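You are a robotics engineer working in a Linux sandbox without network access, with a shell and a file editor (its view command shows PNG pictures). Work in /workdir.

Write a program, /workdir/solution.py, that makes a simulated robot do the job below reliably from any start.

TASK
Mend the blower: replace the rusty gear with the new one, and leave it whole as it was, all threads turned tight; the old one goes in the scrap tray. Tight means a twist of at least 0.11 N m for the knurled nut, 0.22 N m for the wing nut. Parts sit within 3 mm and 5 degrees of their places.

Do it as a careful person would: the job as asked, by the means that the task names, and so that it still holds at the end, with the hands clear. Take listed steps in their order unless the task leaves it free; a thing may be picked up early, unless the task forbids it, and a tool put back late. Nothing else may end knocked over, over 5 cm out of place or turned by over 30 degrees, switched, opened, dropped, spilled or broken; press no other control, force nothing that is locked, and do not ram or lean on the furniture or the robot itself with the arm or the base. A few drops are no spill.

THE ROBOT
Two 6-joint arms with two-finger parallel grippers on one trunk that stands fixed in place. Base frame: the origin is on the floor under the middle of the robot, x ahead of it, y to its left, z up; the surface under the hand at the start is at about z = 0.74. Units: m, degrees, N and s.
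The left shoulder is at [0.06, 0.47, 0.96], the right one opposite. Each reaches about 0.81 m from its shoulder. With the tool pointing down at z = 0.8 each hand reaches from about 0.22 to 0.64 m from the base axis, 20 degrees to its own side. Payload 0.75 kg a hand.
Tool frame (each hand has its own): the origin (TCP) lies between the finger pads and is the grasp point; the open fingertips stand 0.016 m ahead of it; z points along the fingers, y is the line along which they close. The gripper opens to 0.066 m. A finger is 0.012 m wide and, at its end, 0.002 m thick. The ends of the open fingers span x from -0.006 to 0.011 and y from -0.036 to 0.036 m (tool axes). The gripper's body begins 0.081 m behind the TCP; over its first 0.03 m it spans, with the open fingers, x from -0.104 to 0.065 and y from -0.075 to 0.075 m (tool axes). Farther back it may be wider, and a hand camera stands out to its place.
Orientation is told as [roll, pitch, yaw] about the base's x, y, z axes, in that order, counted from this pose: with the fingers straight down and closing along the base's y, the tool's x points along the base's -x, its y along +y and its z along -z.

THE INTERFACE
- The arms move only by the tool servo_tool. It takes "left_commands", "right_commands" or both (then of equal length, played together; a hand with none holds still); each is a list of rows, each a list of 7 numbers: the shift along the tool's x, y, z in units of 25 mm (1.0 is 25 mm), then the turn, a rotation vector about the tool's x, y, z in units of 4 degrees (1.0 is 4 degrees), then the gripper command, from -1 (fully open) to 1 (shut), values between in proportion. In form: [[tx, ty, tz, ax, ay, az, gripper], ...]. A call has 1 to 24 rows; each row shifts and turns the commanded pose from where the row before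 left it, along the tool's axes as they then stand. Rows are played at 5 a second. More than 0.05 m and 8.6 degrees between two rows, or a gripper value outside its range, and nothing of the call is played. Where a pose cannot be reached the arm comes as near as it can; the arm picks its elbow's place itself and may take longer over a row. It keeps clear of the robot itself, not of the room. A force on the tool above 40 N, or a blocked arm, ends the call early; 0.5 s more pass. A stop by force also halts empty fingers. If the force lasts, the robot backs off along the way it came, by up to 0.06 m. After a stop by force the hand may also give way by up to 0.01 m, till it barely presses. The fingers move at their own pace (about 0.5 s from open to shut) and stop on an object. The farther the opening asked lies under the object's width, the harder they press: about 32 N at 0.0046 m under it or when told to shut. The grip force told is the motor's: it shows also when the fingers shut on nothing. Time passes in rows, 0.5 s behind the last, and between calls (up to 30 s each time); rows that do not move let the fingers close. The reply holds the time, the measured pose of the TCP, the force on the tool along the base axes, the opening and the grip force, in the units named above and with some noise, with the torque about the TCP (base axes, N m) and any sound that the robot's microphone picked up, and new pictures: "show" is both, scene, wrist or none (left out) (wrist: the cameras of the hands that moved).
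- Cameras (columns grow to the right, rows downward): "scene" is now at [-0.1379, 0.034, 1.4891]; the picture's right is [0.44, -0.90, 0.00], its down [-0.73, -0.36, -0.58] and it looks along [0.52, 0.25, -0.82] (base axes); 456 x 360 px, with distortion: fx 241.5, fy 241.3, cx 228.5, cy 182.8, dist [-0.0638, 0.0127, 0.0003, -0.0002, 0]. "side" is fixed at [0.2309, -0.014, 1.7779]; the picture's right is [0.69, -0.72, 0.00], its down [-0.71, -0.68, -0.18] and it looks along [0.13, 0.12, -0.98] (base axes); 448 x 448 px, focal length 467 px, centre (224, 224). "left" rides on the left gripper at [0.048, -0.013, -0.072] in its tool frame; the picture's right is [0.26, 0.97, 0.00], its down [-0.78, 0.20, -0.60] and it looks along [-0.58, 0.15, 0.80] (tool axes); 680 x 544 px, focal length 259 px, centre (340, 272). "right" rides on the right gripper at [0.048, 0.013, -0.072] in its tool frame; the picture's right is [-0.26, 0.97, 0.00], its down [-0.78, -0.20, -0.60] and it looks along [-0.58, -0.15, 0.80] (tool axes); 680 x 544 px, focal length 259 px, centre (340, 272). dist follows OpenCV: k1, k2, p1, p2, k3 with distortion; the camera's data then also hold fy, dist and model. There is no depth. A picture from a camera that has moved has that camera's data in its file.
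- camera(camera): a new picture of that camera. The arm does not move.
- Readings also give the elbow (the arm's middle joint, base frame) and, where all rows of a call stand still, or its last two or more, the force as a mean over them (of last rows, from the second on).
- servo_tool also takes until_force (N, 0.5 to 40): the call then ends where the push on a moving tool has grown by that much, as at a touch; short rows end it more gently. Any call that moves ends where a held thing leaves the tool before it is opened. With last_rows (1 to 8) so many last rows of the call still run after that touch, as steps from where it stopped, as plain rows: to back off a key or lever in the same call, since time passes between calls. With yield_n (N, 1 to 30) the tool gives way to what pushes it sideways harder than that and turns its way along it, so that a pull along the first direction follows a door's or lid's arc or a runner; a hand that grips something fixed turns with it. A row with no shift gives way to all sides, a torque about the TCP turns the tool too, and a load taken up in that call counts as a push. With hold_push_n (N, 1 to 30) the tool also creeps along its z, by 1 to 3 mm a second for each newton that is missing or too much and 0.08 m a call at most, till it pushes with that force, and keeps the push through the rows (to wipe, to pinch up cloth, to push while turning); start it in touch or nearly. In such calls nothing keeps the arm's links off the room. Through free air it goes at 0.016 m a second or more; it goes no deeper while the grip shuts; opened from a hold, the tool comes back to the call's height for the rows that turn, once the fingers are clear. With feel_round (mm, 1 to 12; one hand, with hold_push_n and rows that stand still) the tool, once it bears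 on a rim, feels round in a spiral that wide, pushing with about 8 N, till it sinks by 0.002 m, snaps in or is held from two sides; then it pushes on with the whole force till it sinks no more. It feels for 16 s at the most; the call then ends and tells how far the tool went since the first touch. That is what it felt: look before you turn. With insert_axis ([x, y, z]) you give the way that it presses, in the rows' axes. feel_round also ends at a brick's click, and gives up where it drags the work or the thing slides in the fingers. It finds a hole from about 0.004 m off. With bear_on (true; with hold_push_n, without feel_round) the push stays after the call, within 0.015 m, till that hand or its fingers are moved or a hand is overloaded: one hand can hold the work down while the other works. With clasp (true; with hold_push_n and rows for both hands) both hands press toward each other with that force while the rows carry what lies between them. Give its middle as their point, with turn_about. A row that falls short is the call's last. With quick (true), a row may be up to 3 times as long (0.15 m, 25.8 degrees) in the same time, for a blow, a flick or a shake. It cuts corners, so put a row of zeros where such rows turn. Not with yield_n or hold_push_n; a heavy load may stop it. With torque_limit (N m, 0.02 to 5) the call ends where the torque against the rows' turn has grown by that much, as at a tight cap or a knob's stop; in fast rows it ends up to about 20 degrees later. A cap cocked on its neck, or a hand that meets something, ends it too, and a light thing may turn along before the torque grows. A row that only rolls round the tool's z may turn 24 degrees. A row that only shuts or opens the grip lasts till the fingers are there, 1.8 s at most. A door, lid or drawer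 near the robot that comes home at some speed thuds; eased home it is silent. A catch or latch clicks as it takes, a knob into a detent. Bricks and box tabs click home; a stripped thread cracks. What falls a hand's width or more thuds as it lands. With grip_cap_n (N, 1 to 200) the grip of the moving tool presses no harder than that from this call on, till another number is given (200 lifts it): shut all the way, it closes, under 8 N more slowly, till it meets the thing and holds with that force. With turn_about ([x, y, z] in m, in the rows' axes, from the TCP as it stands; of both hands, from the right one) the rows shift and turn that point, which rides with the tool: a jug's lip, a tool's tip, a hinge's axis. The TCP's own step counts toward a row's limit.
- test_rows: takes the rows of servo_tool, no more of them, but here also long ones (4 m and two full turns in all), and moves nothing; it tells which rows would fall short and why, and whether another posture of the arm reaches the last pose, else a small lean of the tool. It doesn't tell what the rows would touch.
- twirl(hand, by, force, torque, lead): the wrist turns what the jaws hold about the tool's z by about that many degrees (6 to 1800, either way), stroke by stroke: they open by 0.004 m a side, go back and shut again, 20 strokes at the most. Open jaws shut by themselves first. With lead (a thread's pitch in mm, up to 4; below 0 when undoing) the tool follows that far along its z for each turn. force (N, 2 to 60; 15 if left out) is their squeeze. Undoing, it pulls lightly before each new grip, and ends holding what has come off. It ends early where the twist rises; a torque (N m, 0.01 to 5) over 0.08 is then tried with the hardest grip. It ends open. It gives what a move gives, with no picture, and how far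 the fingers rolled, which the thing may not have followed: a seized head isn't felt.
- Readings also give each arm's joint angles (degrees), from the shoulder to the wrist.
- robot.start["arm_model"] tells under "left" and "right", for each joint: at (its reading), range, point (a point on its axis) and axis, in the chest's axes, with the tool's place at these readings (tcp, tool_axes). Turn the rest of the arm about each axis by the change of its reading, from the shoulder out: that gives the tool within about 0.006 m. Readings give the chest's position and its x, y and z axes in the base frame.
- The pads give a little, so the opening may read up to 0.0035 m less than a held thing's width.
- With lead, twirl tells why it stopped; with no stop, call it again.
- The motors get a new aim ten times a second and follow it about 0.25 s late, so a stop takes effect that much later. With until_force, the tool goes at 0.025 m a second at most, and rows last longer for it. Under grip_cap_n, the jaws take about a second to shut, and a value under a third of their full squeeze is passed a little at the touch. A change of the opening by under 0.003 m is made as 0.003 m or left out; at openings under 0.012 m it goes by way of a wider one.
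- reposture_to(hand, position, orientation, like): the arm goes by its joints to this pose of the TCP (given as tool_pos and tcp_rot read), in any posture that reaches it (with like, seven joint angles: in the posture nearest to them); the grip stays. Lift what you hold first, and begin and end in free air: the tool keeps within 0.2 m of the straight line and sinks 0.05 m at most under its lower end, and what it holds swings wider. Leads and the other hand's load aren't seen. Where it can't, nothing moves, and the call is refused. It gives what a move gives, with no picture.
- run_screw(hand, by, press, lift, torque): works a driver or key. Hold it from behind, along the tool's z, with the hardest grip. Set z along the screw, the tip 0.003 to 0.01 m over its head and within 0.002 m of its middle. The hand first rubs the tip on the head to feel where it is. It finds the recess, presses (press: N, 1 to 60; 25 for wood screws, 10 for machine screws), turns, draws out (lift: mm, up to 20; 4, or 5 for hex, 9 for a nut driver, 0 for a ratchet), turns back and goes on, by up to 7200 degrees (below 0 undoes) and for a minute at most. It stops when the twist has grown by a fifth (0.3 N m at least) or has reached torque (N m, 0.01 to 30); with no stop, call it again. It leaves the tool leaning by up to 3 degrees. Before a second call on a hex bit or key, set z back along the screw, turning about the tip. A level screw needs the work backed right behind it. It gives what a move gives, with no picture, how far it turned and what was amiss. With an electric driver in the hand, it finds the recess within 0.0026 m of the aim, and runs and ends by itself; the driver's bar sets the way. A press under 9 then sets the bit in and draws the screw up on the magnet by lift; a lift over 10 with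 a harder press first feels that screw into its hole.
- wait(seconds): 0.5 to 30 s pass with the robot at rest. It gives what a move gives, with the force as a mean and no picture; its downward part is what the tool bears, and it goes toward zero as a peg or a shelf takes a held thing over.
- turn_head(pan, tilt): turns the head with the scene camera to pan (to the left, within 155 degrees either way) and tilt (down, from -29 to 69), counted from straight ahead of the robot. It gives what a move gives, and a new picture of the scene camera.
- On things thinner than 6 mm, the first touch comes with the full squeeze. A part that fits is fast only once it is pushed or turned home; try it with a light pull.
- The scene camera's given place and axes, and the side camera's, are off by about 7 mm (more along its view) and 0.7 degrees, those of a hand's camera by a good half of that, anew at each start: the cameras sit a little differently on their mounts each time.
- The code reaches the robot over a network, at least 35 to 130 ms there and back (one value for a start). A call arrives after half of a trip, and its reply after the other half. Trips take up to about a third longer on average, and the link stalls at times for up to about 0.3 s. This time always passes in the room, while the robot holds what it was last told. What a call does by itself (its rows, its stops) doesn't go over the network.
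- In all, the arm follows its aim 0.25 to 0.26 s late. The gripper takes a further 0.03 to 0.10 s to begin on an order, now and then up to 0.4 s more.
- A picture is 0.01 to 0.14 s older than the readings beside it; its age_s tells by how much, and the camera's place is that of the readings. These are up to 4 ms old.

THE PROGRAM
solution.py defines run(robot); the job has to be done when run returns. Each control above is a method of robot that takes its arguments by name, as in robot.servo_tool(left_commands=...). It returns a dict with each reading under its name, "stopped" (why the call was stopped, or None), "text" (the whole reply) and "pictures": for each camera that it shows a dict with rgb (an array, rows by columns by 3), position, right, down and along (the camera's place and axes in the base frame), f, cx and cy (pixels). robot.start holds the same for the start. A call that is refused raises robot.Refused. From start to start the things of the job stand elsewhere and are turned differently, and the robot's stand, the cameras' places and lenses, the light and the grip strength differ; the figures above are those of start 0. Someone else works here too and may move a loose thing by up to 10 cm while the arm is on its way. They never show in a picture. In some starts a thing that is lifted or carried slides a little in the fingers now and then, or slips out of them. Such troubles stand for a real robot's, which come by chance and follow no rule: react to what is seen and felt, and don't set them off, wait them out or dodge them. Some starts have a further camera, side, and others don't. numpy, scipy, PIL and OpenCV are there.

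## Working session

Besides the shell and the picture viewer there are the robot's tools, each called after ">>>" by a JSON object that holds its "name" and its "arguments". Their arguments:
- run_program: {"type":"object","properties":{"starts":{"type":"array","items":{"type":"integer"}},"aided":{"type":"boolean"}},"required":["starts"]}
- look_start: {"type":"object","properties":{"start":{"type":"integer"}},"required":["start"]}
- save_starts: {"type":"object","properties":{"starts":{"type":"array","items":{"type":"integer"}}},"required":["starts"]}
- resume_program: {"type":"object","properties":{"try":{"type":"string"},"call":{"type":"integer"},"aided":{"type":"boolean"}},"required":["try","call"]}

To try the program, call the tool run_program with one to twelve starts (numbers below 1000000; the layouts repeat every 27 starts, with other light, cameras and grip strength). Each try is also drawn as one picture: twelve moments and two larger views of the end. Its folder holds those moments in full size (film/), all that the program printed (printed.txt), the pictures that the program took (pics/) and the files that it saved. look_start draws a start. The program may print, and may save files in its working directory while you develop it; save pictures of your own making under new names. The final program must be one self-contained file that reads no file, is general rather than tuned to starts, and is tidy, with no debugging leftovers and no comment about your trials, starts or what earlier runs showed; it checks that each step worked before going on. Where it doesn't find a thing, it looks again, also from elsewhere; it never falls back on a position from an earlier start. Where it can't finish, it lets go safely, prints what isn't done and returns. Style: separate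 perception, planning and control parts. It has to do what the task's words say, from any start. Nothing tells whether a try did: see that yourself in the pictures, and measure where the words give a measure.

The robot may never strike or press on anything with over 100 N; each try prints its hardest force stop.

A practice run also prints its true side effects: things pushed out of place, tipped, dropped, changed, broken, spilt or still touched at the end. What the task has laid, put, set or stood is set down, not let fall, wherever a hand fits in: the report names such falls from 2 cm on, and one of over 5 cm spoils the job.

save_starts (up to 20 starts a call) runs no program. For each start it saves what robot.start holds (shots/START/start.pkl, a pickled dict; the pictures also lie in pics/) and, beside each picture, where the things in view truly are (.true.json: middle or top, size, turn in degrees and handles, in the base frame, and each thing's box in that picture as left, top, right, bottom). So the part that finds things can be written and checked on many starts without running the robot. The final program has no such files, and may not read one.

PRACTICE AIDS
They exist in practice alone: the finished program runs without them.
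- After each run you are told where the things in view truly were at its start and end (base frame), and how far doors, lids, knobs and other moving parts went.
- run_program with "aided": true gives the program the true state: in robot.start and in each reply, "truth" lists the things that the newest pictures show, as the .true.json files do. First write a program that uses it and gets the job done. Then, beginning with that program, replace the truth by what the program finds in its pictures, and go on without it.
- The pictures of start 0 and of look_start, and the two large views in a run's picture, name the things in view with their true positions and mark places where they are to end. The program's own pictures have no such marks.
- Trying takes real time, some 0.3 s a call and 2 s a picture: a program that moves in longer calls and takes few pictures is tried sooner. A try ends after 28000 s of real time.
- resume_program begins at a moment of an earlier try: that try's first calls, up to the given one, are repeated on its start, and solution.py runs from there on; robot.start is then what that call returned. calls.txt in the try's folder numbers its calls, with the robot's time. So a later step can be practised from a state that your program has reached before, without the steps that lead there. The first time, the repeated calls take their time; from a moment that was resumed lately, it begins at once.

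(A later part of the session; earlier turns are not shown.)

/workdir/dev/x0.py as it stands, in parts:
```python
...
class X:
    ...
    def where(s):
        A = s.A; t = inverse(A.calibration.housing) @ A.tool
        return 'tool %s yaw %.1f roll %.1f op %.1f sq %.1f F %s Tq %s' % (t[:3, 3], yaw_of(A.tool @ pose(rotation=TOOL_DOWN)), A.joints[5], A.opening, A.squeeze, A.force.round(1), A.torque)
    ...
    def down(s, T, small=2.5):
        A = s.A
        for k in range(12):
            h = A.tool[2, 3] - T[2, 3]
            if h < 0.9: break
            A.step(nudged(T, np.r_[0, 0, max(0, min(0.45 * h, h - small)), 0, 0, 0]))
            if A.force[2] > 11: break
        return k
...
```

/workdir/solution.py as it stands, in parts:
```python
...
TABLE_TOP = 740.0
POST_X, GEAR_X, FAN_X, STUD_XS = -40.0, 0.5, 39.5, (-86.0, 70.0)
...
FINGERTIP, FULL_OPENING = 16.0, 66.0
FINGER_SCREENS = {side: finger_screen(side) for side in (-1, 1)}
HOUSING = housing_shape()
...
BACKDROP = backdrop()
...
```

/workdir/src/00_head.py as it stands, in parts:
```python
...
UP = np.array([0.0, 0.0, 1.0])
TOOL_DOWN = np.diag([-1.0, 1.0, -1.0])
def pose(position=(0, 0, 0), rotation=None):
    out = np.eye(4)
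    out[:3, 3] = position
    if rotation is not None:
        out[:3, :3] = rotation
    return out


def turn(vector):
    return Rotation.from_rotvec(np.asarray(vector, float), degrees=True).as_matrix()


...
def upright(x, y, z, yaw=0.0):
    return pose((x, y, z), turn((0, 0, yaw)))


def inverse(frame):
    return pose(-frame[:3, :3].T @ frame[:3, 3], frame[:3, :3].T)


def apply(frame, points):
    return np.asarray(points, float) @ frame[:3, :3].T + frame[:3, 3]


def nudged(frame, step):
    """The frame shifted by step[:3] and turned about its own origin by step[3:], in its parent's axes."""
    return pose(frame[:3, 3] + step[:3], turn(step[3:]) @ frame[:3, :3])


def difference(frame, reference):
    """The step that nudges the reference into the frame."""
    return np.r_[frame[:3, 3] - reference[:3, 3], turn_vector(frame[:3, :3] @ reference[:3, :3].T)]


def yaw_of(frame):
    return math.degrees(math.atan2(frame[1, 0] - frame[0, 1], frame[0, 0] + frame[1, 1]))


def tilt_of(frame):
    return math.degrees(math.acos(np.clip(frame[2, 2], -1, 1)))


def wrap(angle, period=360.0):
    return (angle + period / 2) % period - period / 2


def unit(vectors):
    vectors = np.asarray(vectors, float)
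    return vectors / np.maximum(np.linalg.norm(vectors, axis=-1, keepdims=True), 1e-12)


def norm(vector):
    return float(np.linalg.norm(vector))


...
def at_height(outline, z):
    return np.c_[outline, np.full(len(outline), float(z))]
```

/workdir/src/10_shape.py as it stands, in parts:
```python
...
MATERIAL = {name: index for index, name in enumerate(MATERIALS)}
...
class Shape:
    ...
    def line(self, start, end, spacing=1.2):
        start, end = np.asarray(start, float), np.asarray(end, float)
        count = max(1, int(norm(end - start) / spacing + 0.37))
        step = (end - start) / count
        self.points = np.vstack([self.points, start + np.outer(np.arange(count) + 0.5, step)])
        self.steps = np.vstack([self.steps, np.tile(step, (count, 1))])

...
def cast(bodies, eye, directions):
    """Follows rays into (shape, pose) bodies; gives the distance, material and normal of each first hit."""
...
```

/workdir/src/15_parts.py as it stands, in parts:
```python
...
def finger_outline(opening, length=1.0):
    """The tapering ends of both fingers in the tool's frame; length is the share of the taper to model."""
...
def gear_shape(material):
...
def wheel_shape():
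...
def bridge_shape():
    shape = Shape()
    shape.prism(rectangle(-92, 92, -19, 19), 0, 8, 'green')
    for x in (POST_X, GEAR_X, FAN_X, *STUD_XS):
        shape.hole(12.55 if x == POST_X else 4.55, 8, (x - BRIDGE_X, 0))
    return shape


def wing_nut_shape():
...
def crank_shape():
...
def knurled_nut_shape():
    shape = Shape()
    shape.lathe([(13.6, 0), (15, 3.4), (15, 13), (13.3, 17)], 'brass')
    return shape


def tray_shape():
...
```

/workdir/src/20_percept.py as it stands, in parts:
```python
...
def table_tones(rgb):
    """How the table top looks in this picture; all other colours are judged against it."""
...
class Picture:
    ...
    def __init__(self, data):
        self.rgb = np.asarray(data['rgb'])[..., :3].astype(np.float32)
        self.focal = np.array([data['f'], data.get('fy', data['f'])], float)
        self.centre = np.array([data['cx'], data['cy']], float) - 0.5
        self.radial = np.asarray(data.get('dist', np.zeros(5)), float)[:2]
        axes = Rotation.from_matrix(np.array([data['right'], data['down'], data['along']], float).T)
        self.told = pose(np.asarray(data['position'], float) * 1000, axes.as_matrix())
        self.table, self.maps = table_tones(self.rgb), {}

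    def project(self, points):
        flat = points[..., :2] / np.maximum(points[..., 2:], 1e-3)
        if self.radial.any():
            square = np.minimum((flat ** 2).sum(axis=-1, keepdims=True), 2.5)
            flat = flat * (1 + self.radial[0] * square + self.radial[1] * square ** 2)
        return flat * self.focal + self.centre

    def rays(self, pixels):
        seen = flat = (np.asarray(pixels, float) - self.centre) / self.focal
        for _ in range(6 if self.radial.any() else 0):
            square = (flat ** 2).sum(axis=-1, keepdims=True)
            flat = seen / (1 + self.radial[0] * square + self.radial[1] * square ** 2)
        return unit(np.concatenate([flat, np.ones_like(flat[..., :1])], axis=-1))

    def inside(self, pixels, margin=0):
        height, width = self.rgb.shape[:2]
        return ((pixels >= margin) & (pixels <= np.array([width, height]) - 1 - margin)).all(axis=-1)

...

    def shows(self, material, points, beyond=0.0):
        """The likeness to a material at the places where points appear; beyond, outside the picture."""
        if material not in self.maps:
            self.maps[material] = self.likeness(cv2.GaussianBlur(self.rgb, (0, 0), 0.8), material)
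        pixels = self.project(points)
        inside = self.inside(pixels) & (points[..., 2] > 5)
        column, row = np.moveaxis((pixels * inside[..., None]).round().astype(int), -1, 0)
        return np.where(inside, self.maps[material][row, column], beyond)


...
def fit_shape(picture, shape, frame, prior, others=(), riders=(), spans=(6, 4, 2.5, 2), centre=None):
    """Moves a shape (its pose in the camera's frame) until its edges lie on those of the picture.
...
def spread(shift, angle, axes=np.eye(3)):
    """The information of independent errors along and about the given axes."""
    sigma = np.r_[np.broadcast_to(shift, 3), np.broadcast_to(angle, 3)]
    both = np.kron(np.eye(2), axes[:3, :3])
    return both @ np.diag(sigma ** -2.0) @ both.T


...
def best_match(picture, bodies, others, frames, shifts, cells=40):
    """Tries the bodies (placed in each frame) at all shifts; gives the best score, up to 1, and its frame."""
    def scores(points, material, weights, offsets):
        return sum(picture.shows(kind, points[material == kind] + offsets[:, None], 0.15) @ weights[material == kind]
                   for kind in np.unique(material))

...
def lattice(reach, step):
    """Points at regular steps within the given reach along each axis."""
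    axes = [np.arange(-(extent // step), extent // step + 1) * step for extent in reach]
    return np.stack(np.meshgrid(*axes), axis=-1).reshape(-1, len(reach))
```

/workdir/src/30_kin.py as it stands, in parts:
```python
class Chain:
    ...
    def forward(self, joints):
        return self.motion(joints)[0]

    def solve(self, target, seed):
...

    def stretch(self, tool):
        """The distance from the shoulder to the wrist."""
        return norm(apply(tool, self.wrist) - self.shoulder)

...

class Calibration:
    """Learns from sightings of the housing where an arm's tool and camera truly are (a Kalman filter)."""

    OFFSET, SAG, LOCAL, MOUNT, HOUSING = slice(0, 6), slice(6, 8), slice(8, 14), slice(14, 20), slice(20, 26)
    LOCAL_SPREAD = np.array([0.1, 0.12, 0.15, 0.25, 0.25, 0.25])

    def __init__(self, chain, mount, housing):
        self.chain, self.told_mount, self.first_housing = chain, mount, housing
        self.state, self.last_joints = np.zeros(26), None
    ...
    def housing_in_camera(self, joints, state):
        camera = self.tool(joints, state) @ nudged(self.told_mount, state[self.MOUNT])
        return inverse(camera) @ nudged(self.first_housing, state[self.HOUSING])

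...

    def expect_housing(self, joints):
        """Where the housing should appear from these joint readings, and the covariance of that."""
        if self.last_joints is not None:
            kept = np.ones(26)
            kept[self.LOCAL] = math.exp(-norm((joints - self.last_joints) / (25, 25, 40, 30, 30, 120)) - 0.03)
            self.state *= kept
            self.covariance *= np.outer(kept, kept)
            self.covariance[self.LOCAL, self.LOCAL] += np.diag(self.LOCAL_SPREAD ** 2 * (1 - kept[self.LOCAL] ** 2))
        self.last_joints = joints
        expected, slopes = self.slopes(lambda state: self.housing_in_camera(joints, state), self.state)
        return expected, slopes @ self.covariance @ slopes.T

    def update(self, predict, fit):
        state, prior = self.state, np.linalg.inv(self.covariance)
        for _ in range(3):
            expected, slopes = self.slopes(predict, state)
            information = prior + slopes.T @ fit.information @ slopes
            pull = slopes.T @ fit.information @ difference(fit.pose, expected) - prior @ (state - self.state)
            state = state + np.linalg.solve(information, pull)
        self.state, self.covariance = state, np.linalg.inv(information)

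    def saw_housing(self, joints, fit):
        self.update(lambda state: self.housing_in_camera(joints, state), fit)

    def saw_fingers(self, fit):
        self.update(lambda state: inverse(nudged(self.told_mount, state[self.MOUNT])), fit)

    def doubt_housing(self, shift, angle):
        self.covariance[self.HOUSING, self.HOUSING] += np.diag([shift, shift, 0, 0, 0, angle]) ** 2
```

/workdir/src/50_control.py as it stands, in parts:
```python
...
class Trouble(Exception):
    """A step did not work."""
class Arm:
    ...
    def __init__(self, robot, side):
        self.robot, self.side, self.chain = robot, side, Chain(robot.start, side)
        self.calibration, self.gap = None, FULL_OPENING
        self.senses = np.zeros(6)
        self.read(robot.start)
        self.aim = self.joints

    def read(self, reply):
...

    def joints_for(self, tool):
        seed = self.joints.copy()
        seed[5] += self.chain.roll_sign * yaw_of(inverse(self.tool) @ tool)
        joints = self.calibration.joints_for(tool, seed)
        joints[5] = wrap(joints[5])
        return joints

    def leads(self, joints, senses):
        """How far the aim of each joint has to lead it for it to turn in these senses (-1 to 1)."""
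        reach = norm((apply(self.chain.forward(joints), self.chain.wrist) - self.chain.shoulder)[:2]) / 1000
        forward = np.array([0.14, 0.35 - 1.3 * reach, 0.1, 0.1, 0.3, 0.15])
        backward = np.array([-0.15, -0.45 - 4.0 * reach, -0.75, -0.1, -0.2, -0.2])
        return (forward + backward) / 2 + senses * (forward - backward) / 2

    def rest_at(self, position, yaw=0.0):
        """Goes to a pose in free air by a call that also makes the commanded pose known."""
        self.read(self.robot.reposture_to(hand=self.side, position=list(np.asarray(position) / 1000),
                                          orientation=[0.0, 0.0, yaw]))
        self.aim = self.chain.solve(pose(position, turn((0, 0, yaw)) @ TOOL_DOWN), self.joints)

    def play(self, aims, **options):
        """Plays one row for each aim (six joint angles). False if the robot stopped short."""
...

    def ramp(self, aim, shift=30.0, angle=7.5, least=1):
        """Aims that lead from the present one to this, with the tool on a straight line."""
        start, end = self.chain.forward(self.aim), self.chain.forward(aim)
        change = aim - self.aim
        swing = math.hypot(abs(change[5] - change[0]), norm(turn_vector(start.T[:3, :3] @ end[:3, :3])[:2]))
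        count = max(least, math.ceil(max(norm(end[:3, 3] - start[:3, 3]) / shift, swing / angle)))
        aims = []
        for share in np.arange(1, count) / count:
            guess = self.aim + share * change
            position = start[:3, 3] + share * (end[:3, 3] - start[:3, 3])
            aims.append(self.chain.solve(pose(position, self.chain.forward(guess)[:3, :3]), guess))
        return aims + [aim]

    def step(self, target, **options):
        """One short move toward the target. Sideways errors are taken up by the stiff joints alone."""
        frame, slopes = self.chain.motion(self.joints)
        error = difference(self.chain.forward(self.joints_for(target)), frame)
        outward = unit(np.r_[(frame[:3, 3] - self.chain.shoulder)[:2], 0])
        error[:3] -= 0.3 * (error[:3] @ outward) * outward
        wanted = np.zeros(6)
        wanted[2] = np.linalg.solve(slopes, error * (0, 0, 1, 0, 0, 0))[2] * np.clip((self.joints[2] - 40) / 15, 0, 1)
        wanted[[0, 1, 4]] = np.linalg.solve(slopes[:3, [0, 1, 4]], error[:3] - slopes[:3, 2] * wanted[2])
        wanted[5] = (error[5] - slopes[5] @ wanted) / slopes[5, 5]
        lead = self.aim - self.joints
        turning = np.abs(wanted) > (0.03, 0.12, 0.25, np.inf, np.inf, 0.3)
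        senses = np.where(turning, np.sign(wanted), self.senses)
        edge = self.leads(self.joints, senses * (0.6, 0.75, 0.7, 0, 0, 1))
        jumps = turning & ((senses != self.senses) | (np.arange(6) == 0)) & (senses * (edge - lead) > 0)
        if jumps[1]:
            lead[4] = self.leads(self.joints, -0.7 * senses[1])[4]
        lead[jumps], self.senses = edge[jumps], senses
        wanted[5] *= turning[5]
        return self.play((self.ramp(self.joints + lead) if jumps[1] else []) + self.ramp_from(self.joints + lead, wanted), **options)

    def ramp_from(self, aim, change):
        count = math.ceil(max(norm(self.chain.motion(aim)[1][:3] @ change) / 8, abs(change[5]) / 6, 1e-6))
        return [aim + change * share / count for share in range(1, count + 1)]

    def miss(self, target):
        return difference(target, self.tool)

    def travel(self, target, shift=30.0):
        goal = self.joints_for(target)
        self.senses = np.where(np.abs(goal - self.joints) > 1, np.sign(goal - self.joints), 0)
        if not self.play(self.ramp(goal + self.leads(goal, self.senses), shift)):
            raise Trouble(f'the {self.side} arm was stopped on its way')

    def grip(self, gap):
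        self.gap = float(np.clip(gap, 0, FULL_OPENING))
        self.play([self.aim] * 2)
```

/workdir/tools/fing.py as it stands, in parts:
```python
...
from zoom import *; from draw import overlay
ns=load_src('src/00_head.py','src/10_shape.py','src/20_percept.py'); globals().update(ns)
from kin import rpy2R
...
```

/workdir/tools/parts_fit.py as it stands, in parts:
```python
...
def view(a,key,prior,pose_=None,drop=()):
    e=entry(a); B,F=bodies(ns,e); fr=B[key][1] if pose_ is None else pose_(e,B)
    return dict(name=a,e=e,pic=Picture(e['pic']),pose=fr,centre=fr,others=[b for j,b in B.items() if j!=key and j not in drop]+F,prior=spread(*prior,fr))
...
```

```bash
cd /workdir; python - <<'EOF'
s=open('src/20_percept.py').read()
s=s.replace("""        self.table, self.maps = table_tones(self.rgb), {}
""","""        self.table, self.maps, self.blanked = table_tones(self.rgb), {}, False
""")
s=s.replace("""    def shows(self, material, points, beyond=0.0):
        \"\"\"The likeness to a material at the places where points appear; beyond, outside the picture.\"\"\"
        if material not in self.maps:
            self.maps[material] = self.likeness(cv2.GaussianBlur(self.rgb, (0, 0), 0.8), material)
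""","""    def blank(self, bodies):
        \"\"\"Leaves out of later matches what these bodies cover.\"\"\"
        height, width = self.rgb.shape[:2]
        grid = np.stack(np.meshgrid(np.arange(2, width, 5), np.arange(2, height, 5)), axis=-1)
        covered = np.isfinite(cast(bodies, np.zeros(3), self.rays(grid.reshape(-1, 2)))[0])
        covered = cv2.dilate(covered.reshape(grid.shape[:2]).astype(np.uint8), np.ones((3, 3)))
        self.blanked, self.maps = cv2.resize(covered, (width, height), interpolation=cv2.INTER_NEAREST) > 0, {}

    def shows(self, material, points, beyond=0.15):
        \"\"\"The likeness to a material at the places where points appear; beyond, where they do not.\"\"\"
        if material not in self.maps:
            likeness = self.likeness(cv2.GaussianBlur(self.rgb, (0, 0), 0.8), material)
            self.maps[material] = np.where(self.blanked, beyond, likeness)
""")
s=s.replace("offsets[:, None], 0.15) @","offsets[:, None]) @")
open('src/20_percept.py','w').write(s)
EOF
cat > src/35_world.py <<'EOF'


# Where the tool's origin goes in a part's frame, the opening that holds it, and the opening to come with.
Grip = namedtuple('Grip', 'x z width gap')


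class Part:
    """A thing of the job. Its place is in the tool's frame while held, in the housing's while mounted,
    and else in the base frame; None until it has been seen."""

    def __init__(self, name, shape, grip=None, seat=None, pin_top=None, period=0, teeth=0):
        self.name, self.shape, self.grip, self.seat, self.pin_top = name, shape, grip, seat, pin_top
        self.period, self.teeth = period, teeth
        self.place, self.mounted, self.holder = seat, seat is not None, None
        self.radius = np.linalg.norm(shape.corners[:, :2], axis=1).max()

    def frame(self, calibration):
        """Its pose in the base frame."""
        if self.holder:
            return self.holder.tool @ self.place
        return calibration.housing @ self.place if self.mounted else self.place


def job_parts():
    gear_grip, gear_seat = Grip(0, 36.5, 15, 30), upright(GEAR_X, 0, 52)
    parts = {
        'knurl': Part('knurled nut', knurled_nut_shape(), Grip(0, 19, 28.7, 42), upright(POST_X, 0, 131), POST_TOP),
        'crank': Part('crank', crank_shape(), Grip(34, 17.3, 15.4, 32), upright(POST_X, 0, 118, -90), POST_TOP, 360),
        'bridge': Part('gear bridge', bridge_shape(), Grip(0, 17.3, 37.4, 54), upright(BRIDGE_X, 0, 86), POST_TOP, 360),
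        'wheel': Part('crank wheel', wheel_shape(), Grip(0, 62, 23.4, 40), upright(POST_X, 0, 62), POST_TOP, 90, 40),
        'rusty': Part('rusty gear', gear_shape('rust'), gear_grip, gear_seat, PIN_TOP, teeth=36),
        'new': Part('new gear', gear_shape('brass'), gear_grip, gear_seat, PIN_TOP, teeth=36),
        'tray': Part('scrap tray', tray_shape(), period=180),
    }
    for key, x in zip(('inner wing', 'outer wing'), STUD_XS):
        parts[key] = Part(f'{key} nut', wing_nut_shape(), Grip(0, 19.5, 16.7, 30), upright(x, 0, 94), STUD_TOP, 180)
    parts['new'].place, parts['new'].mounted = None, False
    return parts


class View:
    """A hand camera's picture, with the poses (in the camera's frame) at which things should appear."""

    def __init__(self, arm, picture, parts):
        self.arm, self.picture, self.parts = arm, picture, parts
        self.joints, self.opening, self.calibration = arm.joints, arm.opening, arm.calibration

    @property
    def tool(self):
        return inverse(self.calibration.mount)

    @property
    def base(self):
        return self.tool @ inverse(self.calibration.tool(self.joints))

    @property
    def housing(self):
        return self.base @ self.calibration.housing

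    def carrier(self, part):
        return self.tool if part.holder else self.housing if part.mounted else self.base

    def carried(self):
        fingers = [(FINGER_SCREENS[side], self.tool @ pose((0, side * self.opening / 2, 0))) for side in (-1, 1)]
        return fingers + [(part.shape, self.tool @ part.place) for part in self.parts if part.holder is self.arm]

    def around(self, but=None):
        """Everything that is known, but for one part."""
        resting = [(part.shape, self.carrier(part) @ part.place) for part in self.parts
                   if not part.holder and part.place is not None]
        return [(shape, frame) for shape, frame in [(HOUSING, self.housing)] + resting + self.carried()
                if but is None or shape is not but.shape]

    def sight_fingers(self):
        """Learns how the camera sits on the gripper."""
        told = inverse(self.calibration.told_mount)
        _, guess = best_match(self.picture, [(finger_outline(self.opening, 0.35), np.eye(4))], [], [told],
                              lattice((12, 12, 14), 1), 70)
        fit = fit_shape(self.picture, finger_outline(self.opening), guess, spread(4, 0.3),
                        [(BACKDROP, np.eye(4))], centre=told)
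        if fit.support > 0.85:
            self.calibration.saw_fingers(fit)
        return fit.support > 0.85

    def fit_housing(self, expected, covariance):
        riders = [(part.shape, part.place) for part in self.parts if part.mounted]
        guess, spans, doubt = expected, (4, 2.5, 2), math.sqrt(np.trace(covariance[:3, :3]))
        if doubt > 8:
            swing, reach = (48, 120) if doubt > 60 else (16, 60)
            _, guess = best_match(self.picture, [(HOUSING, np.eye(4))] + riders, self.carried(),
                                  [expected @ upright(0, 0, 0, yaw) for yaw in range(-swing, swing + 1, 4)],
                                  lattice((reach, reach, 24 * (reach < 100)), 3) @ expected[:3, :3].T)
        if doubt > 2:
            spans = (8, 6, 4, 3, 2.5, 2)
        return fit_shape(self.picture, HOUSING, guess, np.linalg.inv(4 * covariance), self.carried(), riders,
                         spans, expected)

    def sight_housing(self):
        """Learns from the housing's edges where it and the camera are, allowing that it may have been moved."""
        self.calibration.moved_to(self.joints)
        best, best_doubt = None, None
        for doubt in (0.1, 3, 15, 50):
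            fit = self.fit_housing(*self.calibration.expect_housing(self.joints, doubt))
            if best is None or fit.support > best.support + 0.06:
                best, best_doubt = fit, doubt
            if best.support > 0.76:
                break
        if best.support > 0.62:
            self.calibration.saw_housing(self.joints, best, best_doubt)
        return best.support > 0.62

    def fit_part(self, part, guess, prior):
        others = self.around(part)
        phases = np.arange(-1, 2) * 120 / part.teeth if part.teeth else [0]
        return max((fit_shape(self.picture, part.shape, guess @ upright(0, 0, 0, phase), prior, others, spans=(5, 3, 2, 2))
                    for phase in phases), key=lambda fit: fit.length)

    def match(self, part, frames, shifts):
        return best_match(self.picture, [(part.shape, np.eye(4))], self.around(part), frames, shifts)

    def sight(self, part, shift, angle, reach=(0, 0, 0), turns=((0, 0, 0),)):
        """Finds a part near its place. It is tried within reach and at the turns, all in its own axes, and
        then fitted, with shift and angle as the errors to expect."""
        guess = self.carrier(part) @ part.place
        if any(reach) or len(turns) > 1:
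            pivot = pose((part.grip.x, 0, part.grip.z - 10)) if part.grip else np.eye(4)
            frames = [guess @ pivot @ pose(rotation=turn(vector)) @ inverse(pivot) for vector in turns]
            guess = self.match(part, frames, lattice(reach, max(1.0, max(reach) / 16)) @ guess[:3, :3].T)[1]
        fit = self.fit_part(part, guess, spread(shift, angle, guess))
        found = fit.support > 0.6 and fit.length > 25
        if found:
            part.place = inverse(self.carrier(part)) @ fit.pose
        return found

    def sight_held(self, part):
        """Learns how a part sits in the fingers, also after it has slid or swung."""
        swing = self.arm.swing_axis(part)
        return self.sight(part, (1.5, 1.5, 1.5), (2.5, 2.5, 3)) or \
            self.sight(part, (1.5, 1.5, 1.5), (2.5, 2.5, 3), (8, 8, 8), [swing * angle for angle in range(-40, 41, 5)])

    def sight_loose(self, part, reach=14):
        turns = [(0, 0, angle) for angle in (range(-12, 13, 3) if part.period > 90 else [0])]
        found = self.sight(part, (2, 2, 2.5), (0.6, 0.6, 4), (reach, reach, 4), turns)
        if found:
            part.place = upright(*part.place[:3, 3], yaw_of(part.place))
        return found

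    def search(self, part, centre, reach):
        """Looks all over the table round a place; the part takes the best match's place if that is good."""
        self.picture.blank(self.around(part))
        base, step = self.base, np.clip(part.radius / 11, 2, 5)
        yaws = np.arange(0, part.period, 12) if part.period > 90 else [0]
        score, frame = best_match(self.picture, [(part.shape, np.eye(4))], [],
                                  [base @ upright(*centre[:2], TABLE_TOP, yaw) for yaw in yaws],
                                  lattice((reach, reach, 0), step) @ base[:3, :3].T)
        self.picture.blank([])
        if score > 0.4:
            part.place = inverse(base) @ frame
        return score > 0.4


def find_housing(picture, parts):
    """A rough pose of the assembled blower, from the head camera."""
    camera = inverse(picture.told)
    bodies = [(HOUSING, np.eye(4))] + [(part.shape, part.place) for part in parts if part.mounted]
    score, frame = best_match(picture, bodies, [], [camera @ upright(420, 0, TABLE_TOP, yaw) for yaw in range(0, 360, 12)],
                              lattice((250, 500, 0), 8) @ camera[:3, :3].T)
    return picture.told @ frame if score > 0.3 else None


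class TableMap:
    """Where the table has been seen to be bare."""

    STEP, CORNER = 10.0, np.array([150.0, -800.0])

    def __init__(self):
        self.bare = np.zeros((60, 161), bool)
        self.points = at_height(np.argwhere(~self.bare) * self.STEP + self.CORNER, TABLE_TOP)

    def update(self, view):
        ahead = apply(view.base, self.points)
        pixels = view.picture.project(ahead)
        seen = (ahead[:, 2] > 20) & view.picture.inside(pixels, 3) & (pixels[:, 1] < 0.75 * len(view.picture.rgb))
        seen[seen] = np.isinf(cast(view.around(), np.zeros(3), unit(ahead[seen]))[0])
        seen = cv2.erode(seen.reshape(self.bare.shape).astype(np.uint8), np.ones((3, 3))) > 0
        wood = view.picture.shows(MATERIAL['table'], ahead).reshape(self.bare.shape).astype(np.float32)
        self.bare[seen] = cv2.medianBlur(wood, 3)[seen] > 0.25

    def cells(self, points):
        index = ((points[..., :2] - self.CORNER) / self.STEP).round().astype(int)
        return tuple(np.moveaxis(np.clip(index, 0, np.array(self.bare.shape) - 1), -1, 0))

    def room(self, obstacles):
        """For each cell, the distance to the nearest obstacle point or unknown ground."""
        free = np.pad(self.bare[1:-1, 1:-1], 1)
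        free[self.cells(obstacles)] = False
        return distance_transform_edt(free) * self.STEP
EOF
python - <<'EOF'
s=open('/workdir/src/30_kin.py').read()
a=s.index("    def expect_housing"); b=s.index("    def update(self")
s=s[:a]+'''    def moved_to(self, joints):
        """Forgets the errors that belong to the posture just left."""
        if self.last_joints is not None:
            kept = np.ones(26)
            kept[self.LOCAL] = math.exp(-norm((joints - self.last_joints) / (25, 25, 40, 30, 30, 120)) - 0.03)
            self.state *= kept
            self.covariance *= np.outer(kept, kept)
            self.covariance[self.LOCAL, self.LOCAL] += np.diag(self.LOCAL_SPREAD ** 2 * (1 - kept[self.LOCAL] ** 2))
        self.last_joints = joints

    def doubted(self, doubt):
        """The covariance if the housing may have slid by so many millimetres."""
        return self.covariance + np.diag(np.r_[np.zeros(20), doubt, doubt, 0, 0, 0, doubt / 2] ** 2)

    def expect_housing(self, joints, doubt):
        """Where the housing should appear from these joint readings, and the covariance of that."""
        expected, slopes = self.slopes(lambda state: self.housing_in_camera(joints, state), self.state)
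        return expected, slopes @ self.doubted(doubt) @ slopes.T

'''+s[b:]
s=s.replace('''    def saw_housing(self, joints, fit):
''','''    def saw_housing(self, joints, fit, doubt):
        self.covariance = self.doubted(doubt)
''')
s=s[:s.index("\n    def doubt_housing")]
open('/workdir/src/30_kin.py','w').write(s)
EOF
tail -22 src/30_kin.py
```

```text
        return self.covariance + np.diag(np.r_[np.zeros(20), doubt, doubt, 0, 0, 0, doubt / 2] ** 2)

    def expect_housing(self, joints, doubt):
        """Where the housing should appear from these joint readings, and the covariance of that."""
        expected, slopes = self.slopes(lambda state: self.housing_in_camera(joints, state), self.state)
        return expected, slopes @ self.doubted(doubt) @ slopes.T

    def update(self, predict, fit):
        state, prior = self.state, np.linalg.inv(self.covariance)
        for _ in range(3):
            expected, slopes = self.slopes(predict, state)
            information = prior + slopes.T @ fit.information @ slopes
            pull = slopes.T @ fit.information @ difference(fit.pose, expected) - prior @ (state - self.state)
            state = state + np.linalg.solve(information, pull)
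        self.state, self.covariance = state, np.linalg.inv(information)

    def saw_housing(self, joints, fit, doubt):
        self.covariance = self.doubted(doubt)
        self.update(lambda state: self.housing_in_camera(joints, state), fit)

    def saw_fingers(self, fit):
        self.update(lambda state: inverse(nudged(self.told_mount, state[self.MOUNT])), fit)
```

```bash
cd /workdir; python - <<'EOF'
s=open('src/35_world.py').read()
s=s.replace('''        swing = self.arm.swing_axis(part)
        return self.sight(part, (1.5, 1.5, 1.5), (2.5, 2.5, 3)) or \\
            self.sight(part, (1.5, 1.5, 1.5), (2.5, 2.5, 3), (8, 8, 8), [swing * angle for angle in range(-40, 41, 5)])
''','''        swings = [part.place[1, :3] * angle for angle in range(-40, 41, 5)]
        return self.sight(part, 1.5, 2.5) or self.sight(part, 1.5, 2.5, (8, 8, 8), swings)
''')
s=s.replace('''    """Where the table has been seen to be bare."""
''','''    """Where the table has been seen to be bare, and where the standing leaflet covers it."""
''').replace('''        self.bare = np.zeros((60, 161), bool)
''','''        self.bare, self.leaflet = np.zeros((2, 70, 161), bool)
''').replace('''        wood = view.picture.shows(MATERIAL['table'], ahead).reshape(self.bare.shape).astype(np.float32)
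        self.bare[seen] = cv2.medianBlur(wood, 3)[seen] > 0.25
''','''        for cells, material, least in ((self.bare, 'table', 0.25), (self.leaflet, 'paper', 0.6)):
            likeness = view.picture.shows(MATERIAL[material], ahead).reshape(cells.shape).astype(np.float32)
            cells[seen] = cv2.medianBlur(likeness, 3)[seen] > least

    def leaflet_points(self):
        return np.vstack([self.points[self.leaflet.ravel()] + UP * height for height in (80, 160)])
''')
open('src/35_world.py','w').write(s)

s=open('src/00_head.py').read()
s=s.replace('''def tilt_of(frame):''','''def tool_at(position, heading):
    """The pose of a tool that points straight down."""
    return pose(position, turn((0, 0, heading)) @ TOOL_DOWN)


def heading_of(tool):
    return yaw_of(tool[:3, :3] @ TOOL_DOWN)


def raised(frame, height):
    return pose(frame[:3, 3] + UP * height, frame[:3, :3])


def tilt_of(frame):''')
open('src/00_head.py','w').write(s)

s=open('src/30_kin.py').read()
a=s.index("    def stretch"); b=s.index("class Calibration")
s=s[:a]+'''    def bearing(self, points):
        offset = np.asarray(points)[..., :2] - self.shoulder[:2]
        return np.degrees(np.arctan2(offset[..., 1], offset[..., 0]))

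    def distance(self, points):
        return np.linalg.norm(np.asarray(points)[..., :2] - self.shoulder[:2], axis=-1)

    def swivel(self, tool):
        """About how far the wrist is rolled at this pose, counter-clockwise from above."""
        return wrap(heading_of(tool) - self.bearing(tool[:3, 3]))

    def reachable(self, tool):
        """The pose, leaned about the tool's origin as little as keeps the elbow a little bent."""
        axis = unit(np.cross(tool[:3, 3] - self.shoulder, UP))
        for angle in np.arange(0, 50, 0.2):
            leaning = nudged(tool, np.r_[0, 0, 0, axis * angle])
            if norm(apply(leaning, self.wrist) - self.shoulder) <= self.span - 16:
                break
        return leaning


'''+s[b:]
open('src/30_kin.py','w').write(s)
EOF
cat > src/40_plan.py <<'EOF'


# ======================================================================================
# Planning
# ======================================================================================

SWIVEL_LIMIT = 170.0


def obstacle_points(calibration, parts, table, but=None):
    bodies = [(HOUSING, calibration.housing)] + [(part.shape, part.frame(calibration)) for part in parts
                                                 if part is not but and part.place is not None and not part.holder]
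    return np.vstack([apply(frame, np.vstack([shape.points[::3], shape.corners[::3]])) for shape, frame in bodies]
                     + [table.leaflet_points()])


def clearance(tool, gap, obstacles):
    """The least distance between the gripper and the obstacle points, but for those on the tool's axis."""
    half = gap / 2
    boxes = np.array([[(-8, half, 0), (12, half + 9, 16)], [(-14, half, -17), (15, half + 16, 0)],
                      [(-21, half + 2, -35), (20, half + 24, -17)], [(-30, half + 5, -81), (24, half + 28, -35)],
                      [(24, 0, -110), (75, 40, -58)], [(-104, 0, -250), (65, 75, -81)]])
    points = apply(inverse(tool), obstacles)
    points = points[(points[:, 2] < 10) & (np.abs(np.linalg.norm(points[:, :2], axis=1) - 100) < 86)]
    points[:, 1] = np.abs(points[:, 1])
    outside = np.maximum(np.maximum(boxes[:, 0] - points[:, None], points[:, None] - boxes[:, 1]), 0)
    return float(np.linalg.norm(outside, axis=2).min(initial=100))


def merit(arm, tool, gap, obstacles):
    """How well a pose suits an arm: room round the gripper, little rolling, and level jaws where it must lean."""
    swivel, leaning = arm.chain.swivel(tool), arm.chain.reachable(tool)
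    slant = math.degrees(math.asin(abs(leaning[2, 1])))
    return min(clearance(leaning, gap, obstacles), 20) - 0.015 * abs(swivel - arm.swivel) - slant \
        - 100 * (abs(swivel) > SWIVEL_LIMIT - 6)


def grip_pose(part, frame, heading):
    """The tool's pose for gripping a part that lies at this pose; flat sides set the heading up to a half turn."""
    if part.period >= 180:
        heading += wrap(yaw_of(frame) - heading, 180)
    return tool_at(apply(frame, (part.grip.x, 0, part.grip.z)), heading)


def choose_grip(arm, part, obstacles):
    """The heading to grip a part with, such that it can also be put on its seat."""
    frame, seat = part.frame(arm.calibration), arm.calibration.housing @ part.seat

    def worth(angle):
        value = merit(arm, grip_pose(part, frame, yaw_of(frame) + angle), part.grip.gap, obstacles)
        if part.period == 360:
            at_seat = arm.chain.swivel(grip_pose(part, seat, yaw_of(seat) + angle))
            value -= 100 * (abs(at_seat) > SWIVEL_LIMIT - 6) + 20 * bool(angle and part.grip.x)
        return value

    return yaw_of(frame) + max(range(0, 360, 180 if part.period >= 180 else 15), key=worth)


def choose_yaw(arm, part, frame, obstacles):
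    """Of the poses that equal this one for the held part, the one that suits the arm best."""
    frames = [frame @ upright(0, 0, 0, yaw) for yaw in range(0, 360, part.period or 15)]
    return max(frames, key=lambda option: merit(arm, option @ inverse(part.place), part.grip.gap, obstacles))


def footprint(part):
    """A row of points along a part and the radius round them that covers it."""
    corners = part.shape.corners
    radius = np.abs(corners[:, 1]).max()
    low, high = corners[:, 0].min() + radius, corners[:, 0].max() - radius
    return np.linspace(low, high, 2 + int(max(high - low, 0) / 15)), radius


def spare_room(table, room, part, positions, yaws):
    """The gap that would be left round the part at each of these places on the table."""
    spine, radius = footprint(part)
    along = np.stack([np.cos(np.radians(yaws)), np.sin(np.radians(yaws))], axis=-1)
    return room[table.cells(positions[:, None, :2] + spine[:, None] * along[:, None])].min(axis=1) - radius


def choose_parking(arm, taker, part, table, obstacles):
    """A pose on the bare table for the held part, from where the taker (an arm) can pick it up again."""
    room = table.room(obstacles)
    spots = table.points[room.ravel() > 20]
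    seat = apply(arm.calibration.housing, part.seat[:3, 3])
    cost = np.linalg.norm(spots[:, :2] - seat[:2], axis=1) / 100
    for chain in (arm.chain, taker.chain):
        distance = chain.distance(spots)
        cost += np.maximum(np.abs(distance - 390) - 70, 0) / 80 + np.maximum(distance - 580, 0) / 8
    options = []
    for swivel in range(-120, 121, 30):
        yaws = arm.chain.bearing(spots) + swivel + yaw_of(part.frame(arm.calibration)) - heading_of(arm.tool)
        spare = spare_room(table, room, part, spots, yaws)
        slant = np.maximum(arm.chain.distance(spots) - 580, 0) * abs(math.sin(math.radians(swivel)))
        total = cost + np.maximum(45 - spare, 0) / 5 + abs(swivel - arm.swivel) / 200 + slant / 10
        options += zip(total[spare > 12], spots[spare > 12], yaws[spare > 12])
    for _, spot, yaw in sorted(options, key=lambda option: option[0])[:1500]:
        frame = upright(*spot, yaw)
        if clearance(arm.chain.reachable(frame @ inverse(part.place)), part.grip.gap, obstacles) > 15:
            return frame
    return None


def lookouts(chain):
    """Poses from which a hand camera sees the arm's side of the table."""
    side = np.sign(chain.shoulder[1])
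    return [tool_at((x, side * y, 1050), side * heading)
            for x, y, heading in ((300, 420, 0), (300, 200, -10), (400, 400, -80), (400, 300, 80), (450, 560, -60))]


def vantage(chain, point, height, swivel=0.0):
    """A pose at that height from which the hand camera sees a point, as near over it as the arm easily gets."""
    bearing, distance = chain.bearing(point), np.clip(chain.distance(point) - 20, 240, 560 - 0.3 * height)
    position = chain.shoulder[:2] + distance * np.array([math.cos(math.radians(bearing)), math.sin(math.radians(bearing))])
    return tool_at((*position, TABLE_TOP + height), bearing + swivel)
EOF
python - <<'EOF'
s=open('/workdir/src/50_control.py').read()
s=s.replace('''    def joints_for(self, tool):
''','''    @property
    def swivel(self):
        return -self.chain.roll_sign * self.joints[5]

    def joints_for(self, tool):
''')
s=s.replace('''    def rest_at(self, position, yaw=0.0):
        """Goes to a pose in free air by a call that also makes the commanded pose known."""
        self.read(self.robot.reposture_to(hand=self.side, position=list(np.asarray(position) / 1000),
                                          orientation=[0.0, 0.0, yaw]))
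        self.aim = self.chain.solve(pose(position, turn((0, 0, yaw)) @ TOOL_DOWN), self.joints)
''','''    def go_home(self):
        """Goes to the arm's resting pose by a call that also makes the commanded pose known."""
        self.read(self.robot.reposture_to(hand=self.side, position=list(self.home[:3, 3] / 1000), orientation=[0, 0, 0]))
        self.aim = self.chain.solve(self.home, self.joints)
''')
s=s.replace('''        self.senses = np.zeros(6)
''','''        self.senses, self.home = np.zeros(6), tool_at(self.chain.shoulder * (0, 1, 0) + (330, 0, 1070), 0)
''')
s=s.replace('''    def ramp(self, aim, shift=30.0, angle=7.5, least=1):
        """Aims that lead from the present one to this, with the tool on a straight line."""
        start, end = self.chain.forward(self.aim), self.chain.forward(aim)
        change = aim - self.aim
''','''    def ramp(self, first, aim, shift=30.0, angle=7.5):
        """Aims that lead from the first to this one, with the tool on a straight line."""
        start, end = self.chain.forward(first), self.chain.forward(aim)
        change = aim - first
''').replace("count = max(least, math.ceil(","count = max(1, math.ceil(").replace("guess = self.aim + share * change","guess = first + share * change")
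s=s.replace("self.play((self.ramp(self.joints + lead) if jumps[1] else []) + self.ramp_from(self.joints + lead, wanted), **options)",
"self.play((self.ramp(self.aim, start) if jumps[1] else []) + self.ramp(start, start + wanted, 8, 6))").replace("        wanted[5] *= turning[5]\n","        wanted[5] *= turning[5]\n        start = self.joints + lead\n").replace("def step(self, target, **options):","def step(self, target):")
s=s[:s.index("    def ramp_from")]+'''    def miss(self, target):
        return difference(target, self.tool)

    def travel(self, target, shift=30.0):
        """Moves on a straight line, by so many millimetres a row; it ends within a few of the target."""
        goal = self.joints_for(self.chain.reachable(target))
        self.senses = np.where(np.abs(goal - self.joints) > 0.4, np.sign(goal - self.joints), 0)
        start = self.joints + self.leads(self.joints, self.senses)
        if not self.play(self.ramp(self.aim, start) + self.ramp(start, goal + self.leads(goal, self.senses), shift)):
            raise Trouble(f'the {self.side} arm was stopped on its way')

    def rise(self, height, shift=10.0):
        self.travel(raised(self.tool, height), shift)

    def settle(self, target, tolerance, slack=1.0):
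        """Steps until the tool is within tolerance of the target sideways, and within slack in height."""
        for _ in range(8):
            miss = self.miss(target)
            if norm(miss[:2]) < tolerance and abs(miss[2]) < slack and abs(miss[5]) < 1.5 * tolerance:
                return True
            self.step(target if abs(miss[2]) > slack / 2 else raised(target, -miss[2]))
        return False

    def lower(self, target, force=5.0, stride=2.5):
        """Sinks to the target in ever shorter steps. False if something bears the tool before."""
        for _ in range(50):
            height = -self.miss(target)[2]
            if height < 0.7:
                return True
            if not self.step(raised(target, max(0.0, min(0.55 * height, height - stride)))):
                return False
            if self.push > force and height + self.miss(target)[2] < 0.5:
                return False
        return False

    def ease(self, push=None):
        """Takes the strain off the joints, or leaves only a downward push of so many newtons."""
        self.senses = np.zeros(6)
        lead = self.leads(self.joints, self.senses)
        if push is not None:
            lead[1:3] = self.leads(self.joints, np.array([0, 1, 0, 0, 0, 0]))[1:3] + push * self.reach * np.array([0.53, 0.13])
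            lead[4] -= (lead - self.leads(self.joints, self.senses))[1:3].sum() * 0
        self.play(self.ramp(self.aim, self.joints + lead))

    def spin(self, swivel, rate=24.0, **options):
        """Rolls the wrist alone, by so many degrees a row. False if it was stopped."""
        change = np.r_[np.zeros(5), -self.chain.roll_sign * swivel - self.aim[5]]
        count = max(1, math.ceil(abs(change[5]) / rate + 1e-6))
        return self.play([self.aim + change * row / count for row in range(1, count + 1)], **options)

    def grip(self, gap):
        self.gap = float(np.clip(gap, 0, FULL_OPENING))
        self.play([self.aim] * 2)
'''
s=s.replace("            lead[4] -= (lead - self.leads(self.joints, self.senses))[1:3].sum() * 0\n","")
open('/workdir/src/50_control.py','w').write(s)
EOF
sed -n 1,200p /workdir/src/50_control.py | grep -n "def "
```

```text
14:    def __init__(self, robot, side):
21:    def read(self, reply):
22:        def reading(name):
37:    def push(self):
41:    def feel_aim(self):
48:    def tool(self):
52:    def swivel(self):
55:    def joints_for(self, tool):
62:    def leads(self, joints, senses):
69:    def go_home(self):
74:    def play(self, aims, **options):
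90:    def ramp(self, first, aim, shift=30.0, angle=7.5):
103:    def step(self, target):
125:    def miss(self, target):
128:    def travel(self, target, shift=30.0):
136:    def rise(self, height, shift=10.0):
139:    def settle(self, target, tolerance, slack=1.0):
148:    def lower(self, target, force=5.0, stride=2.5):
160:    def ease(self, push=None):
168:    def spin(self, swivel, rate=24.0, **options):
174:    def grip(self, gap):
```

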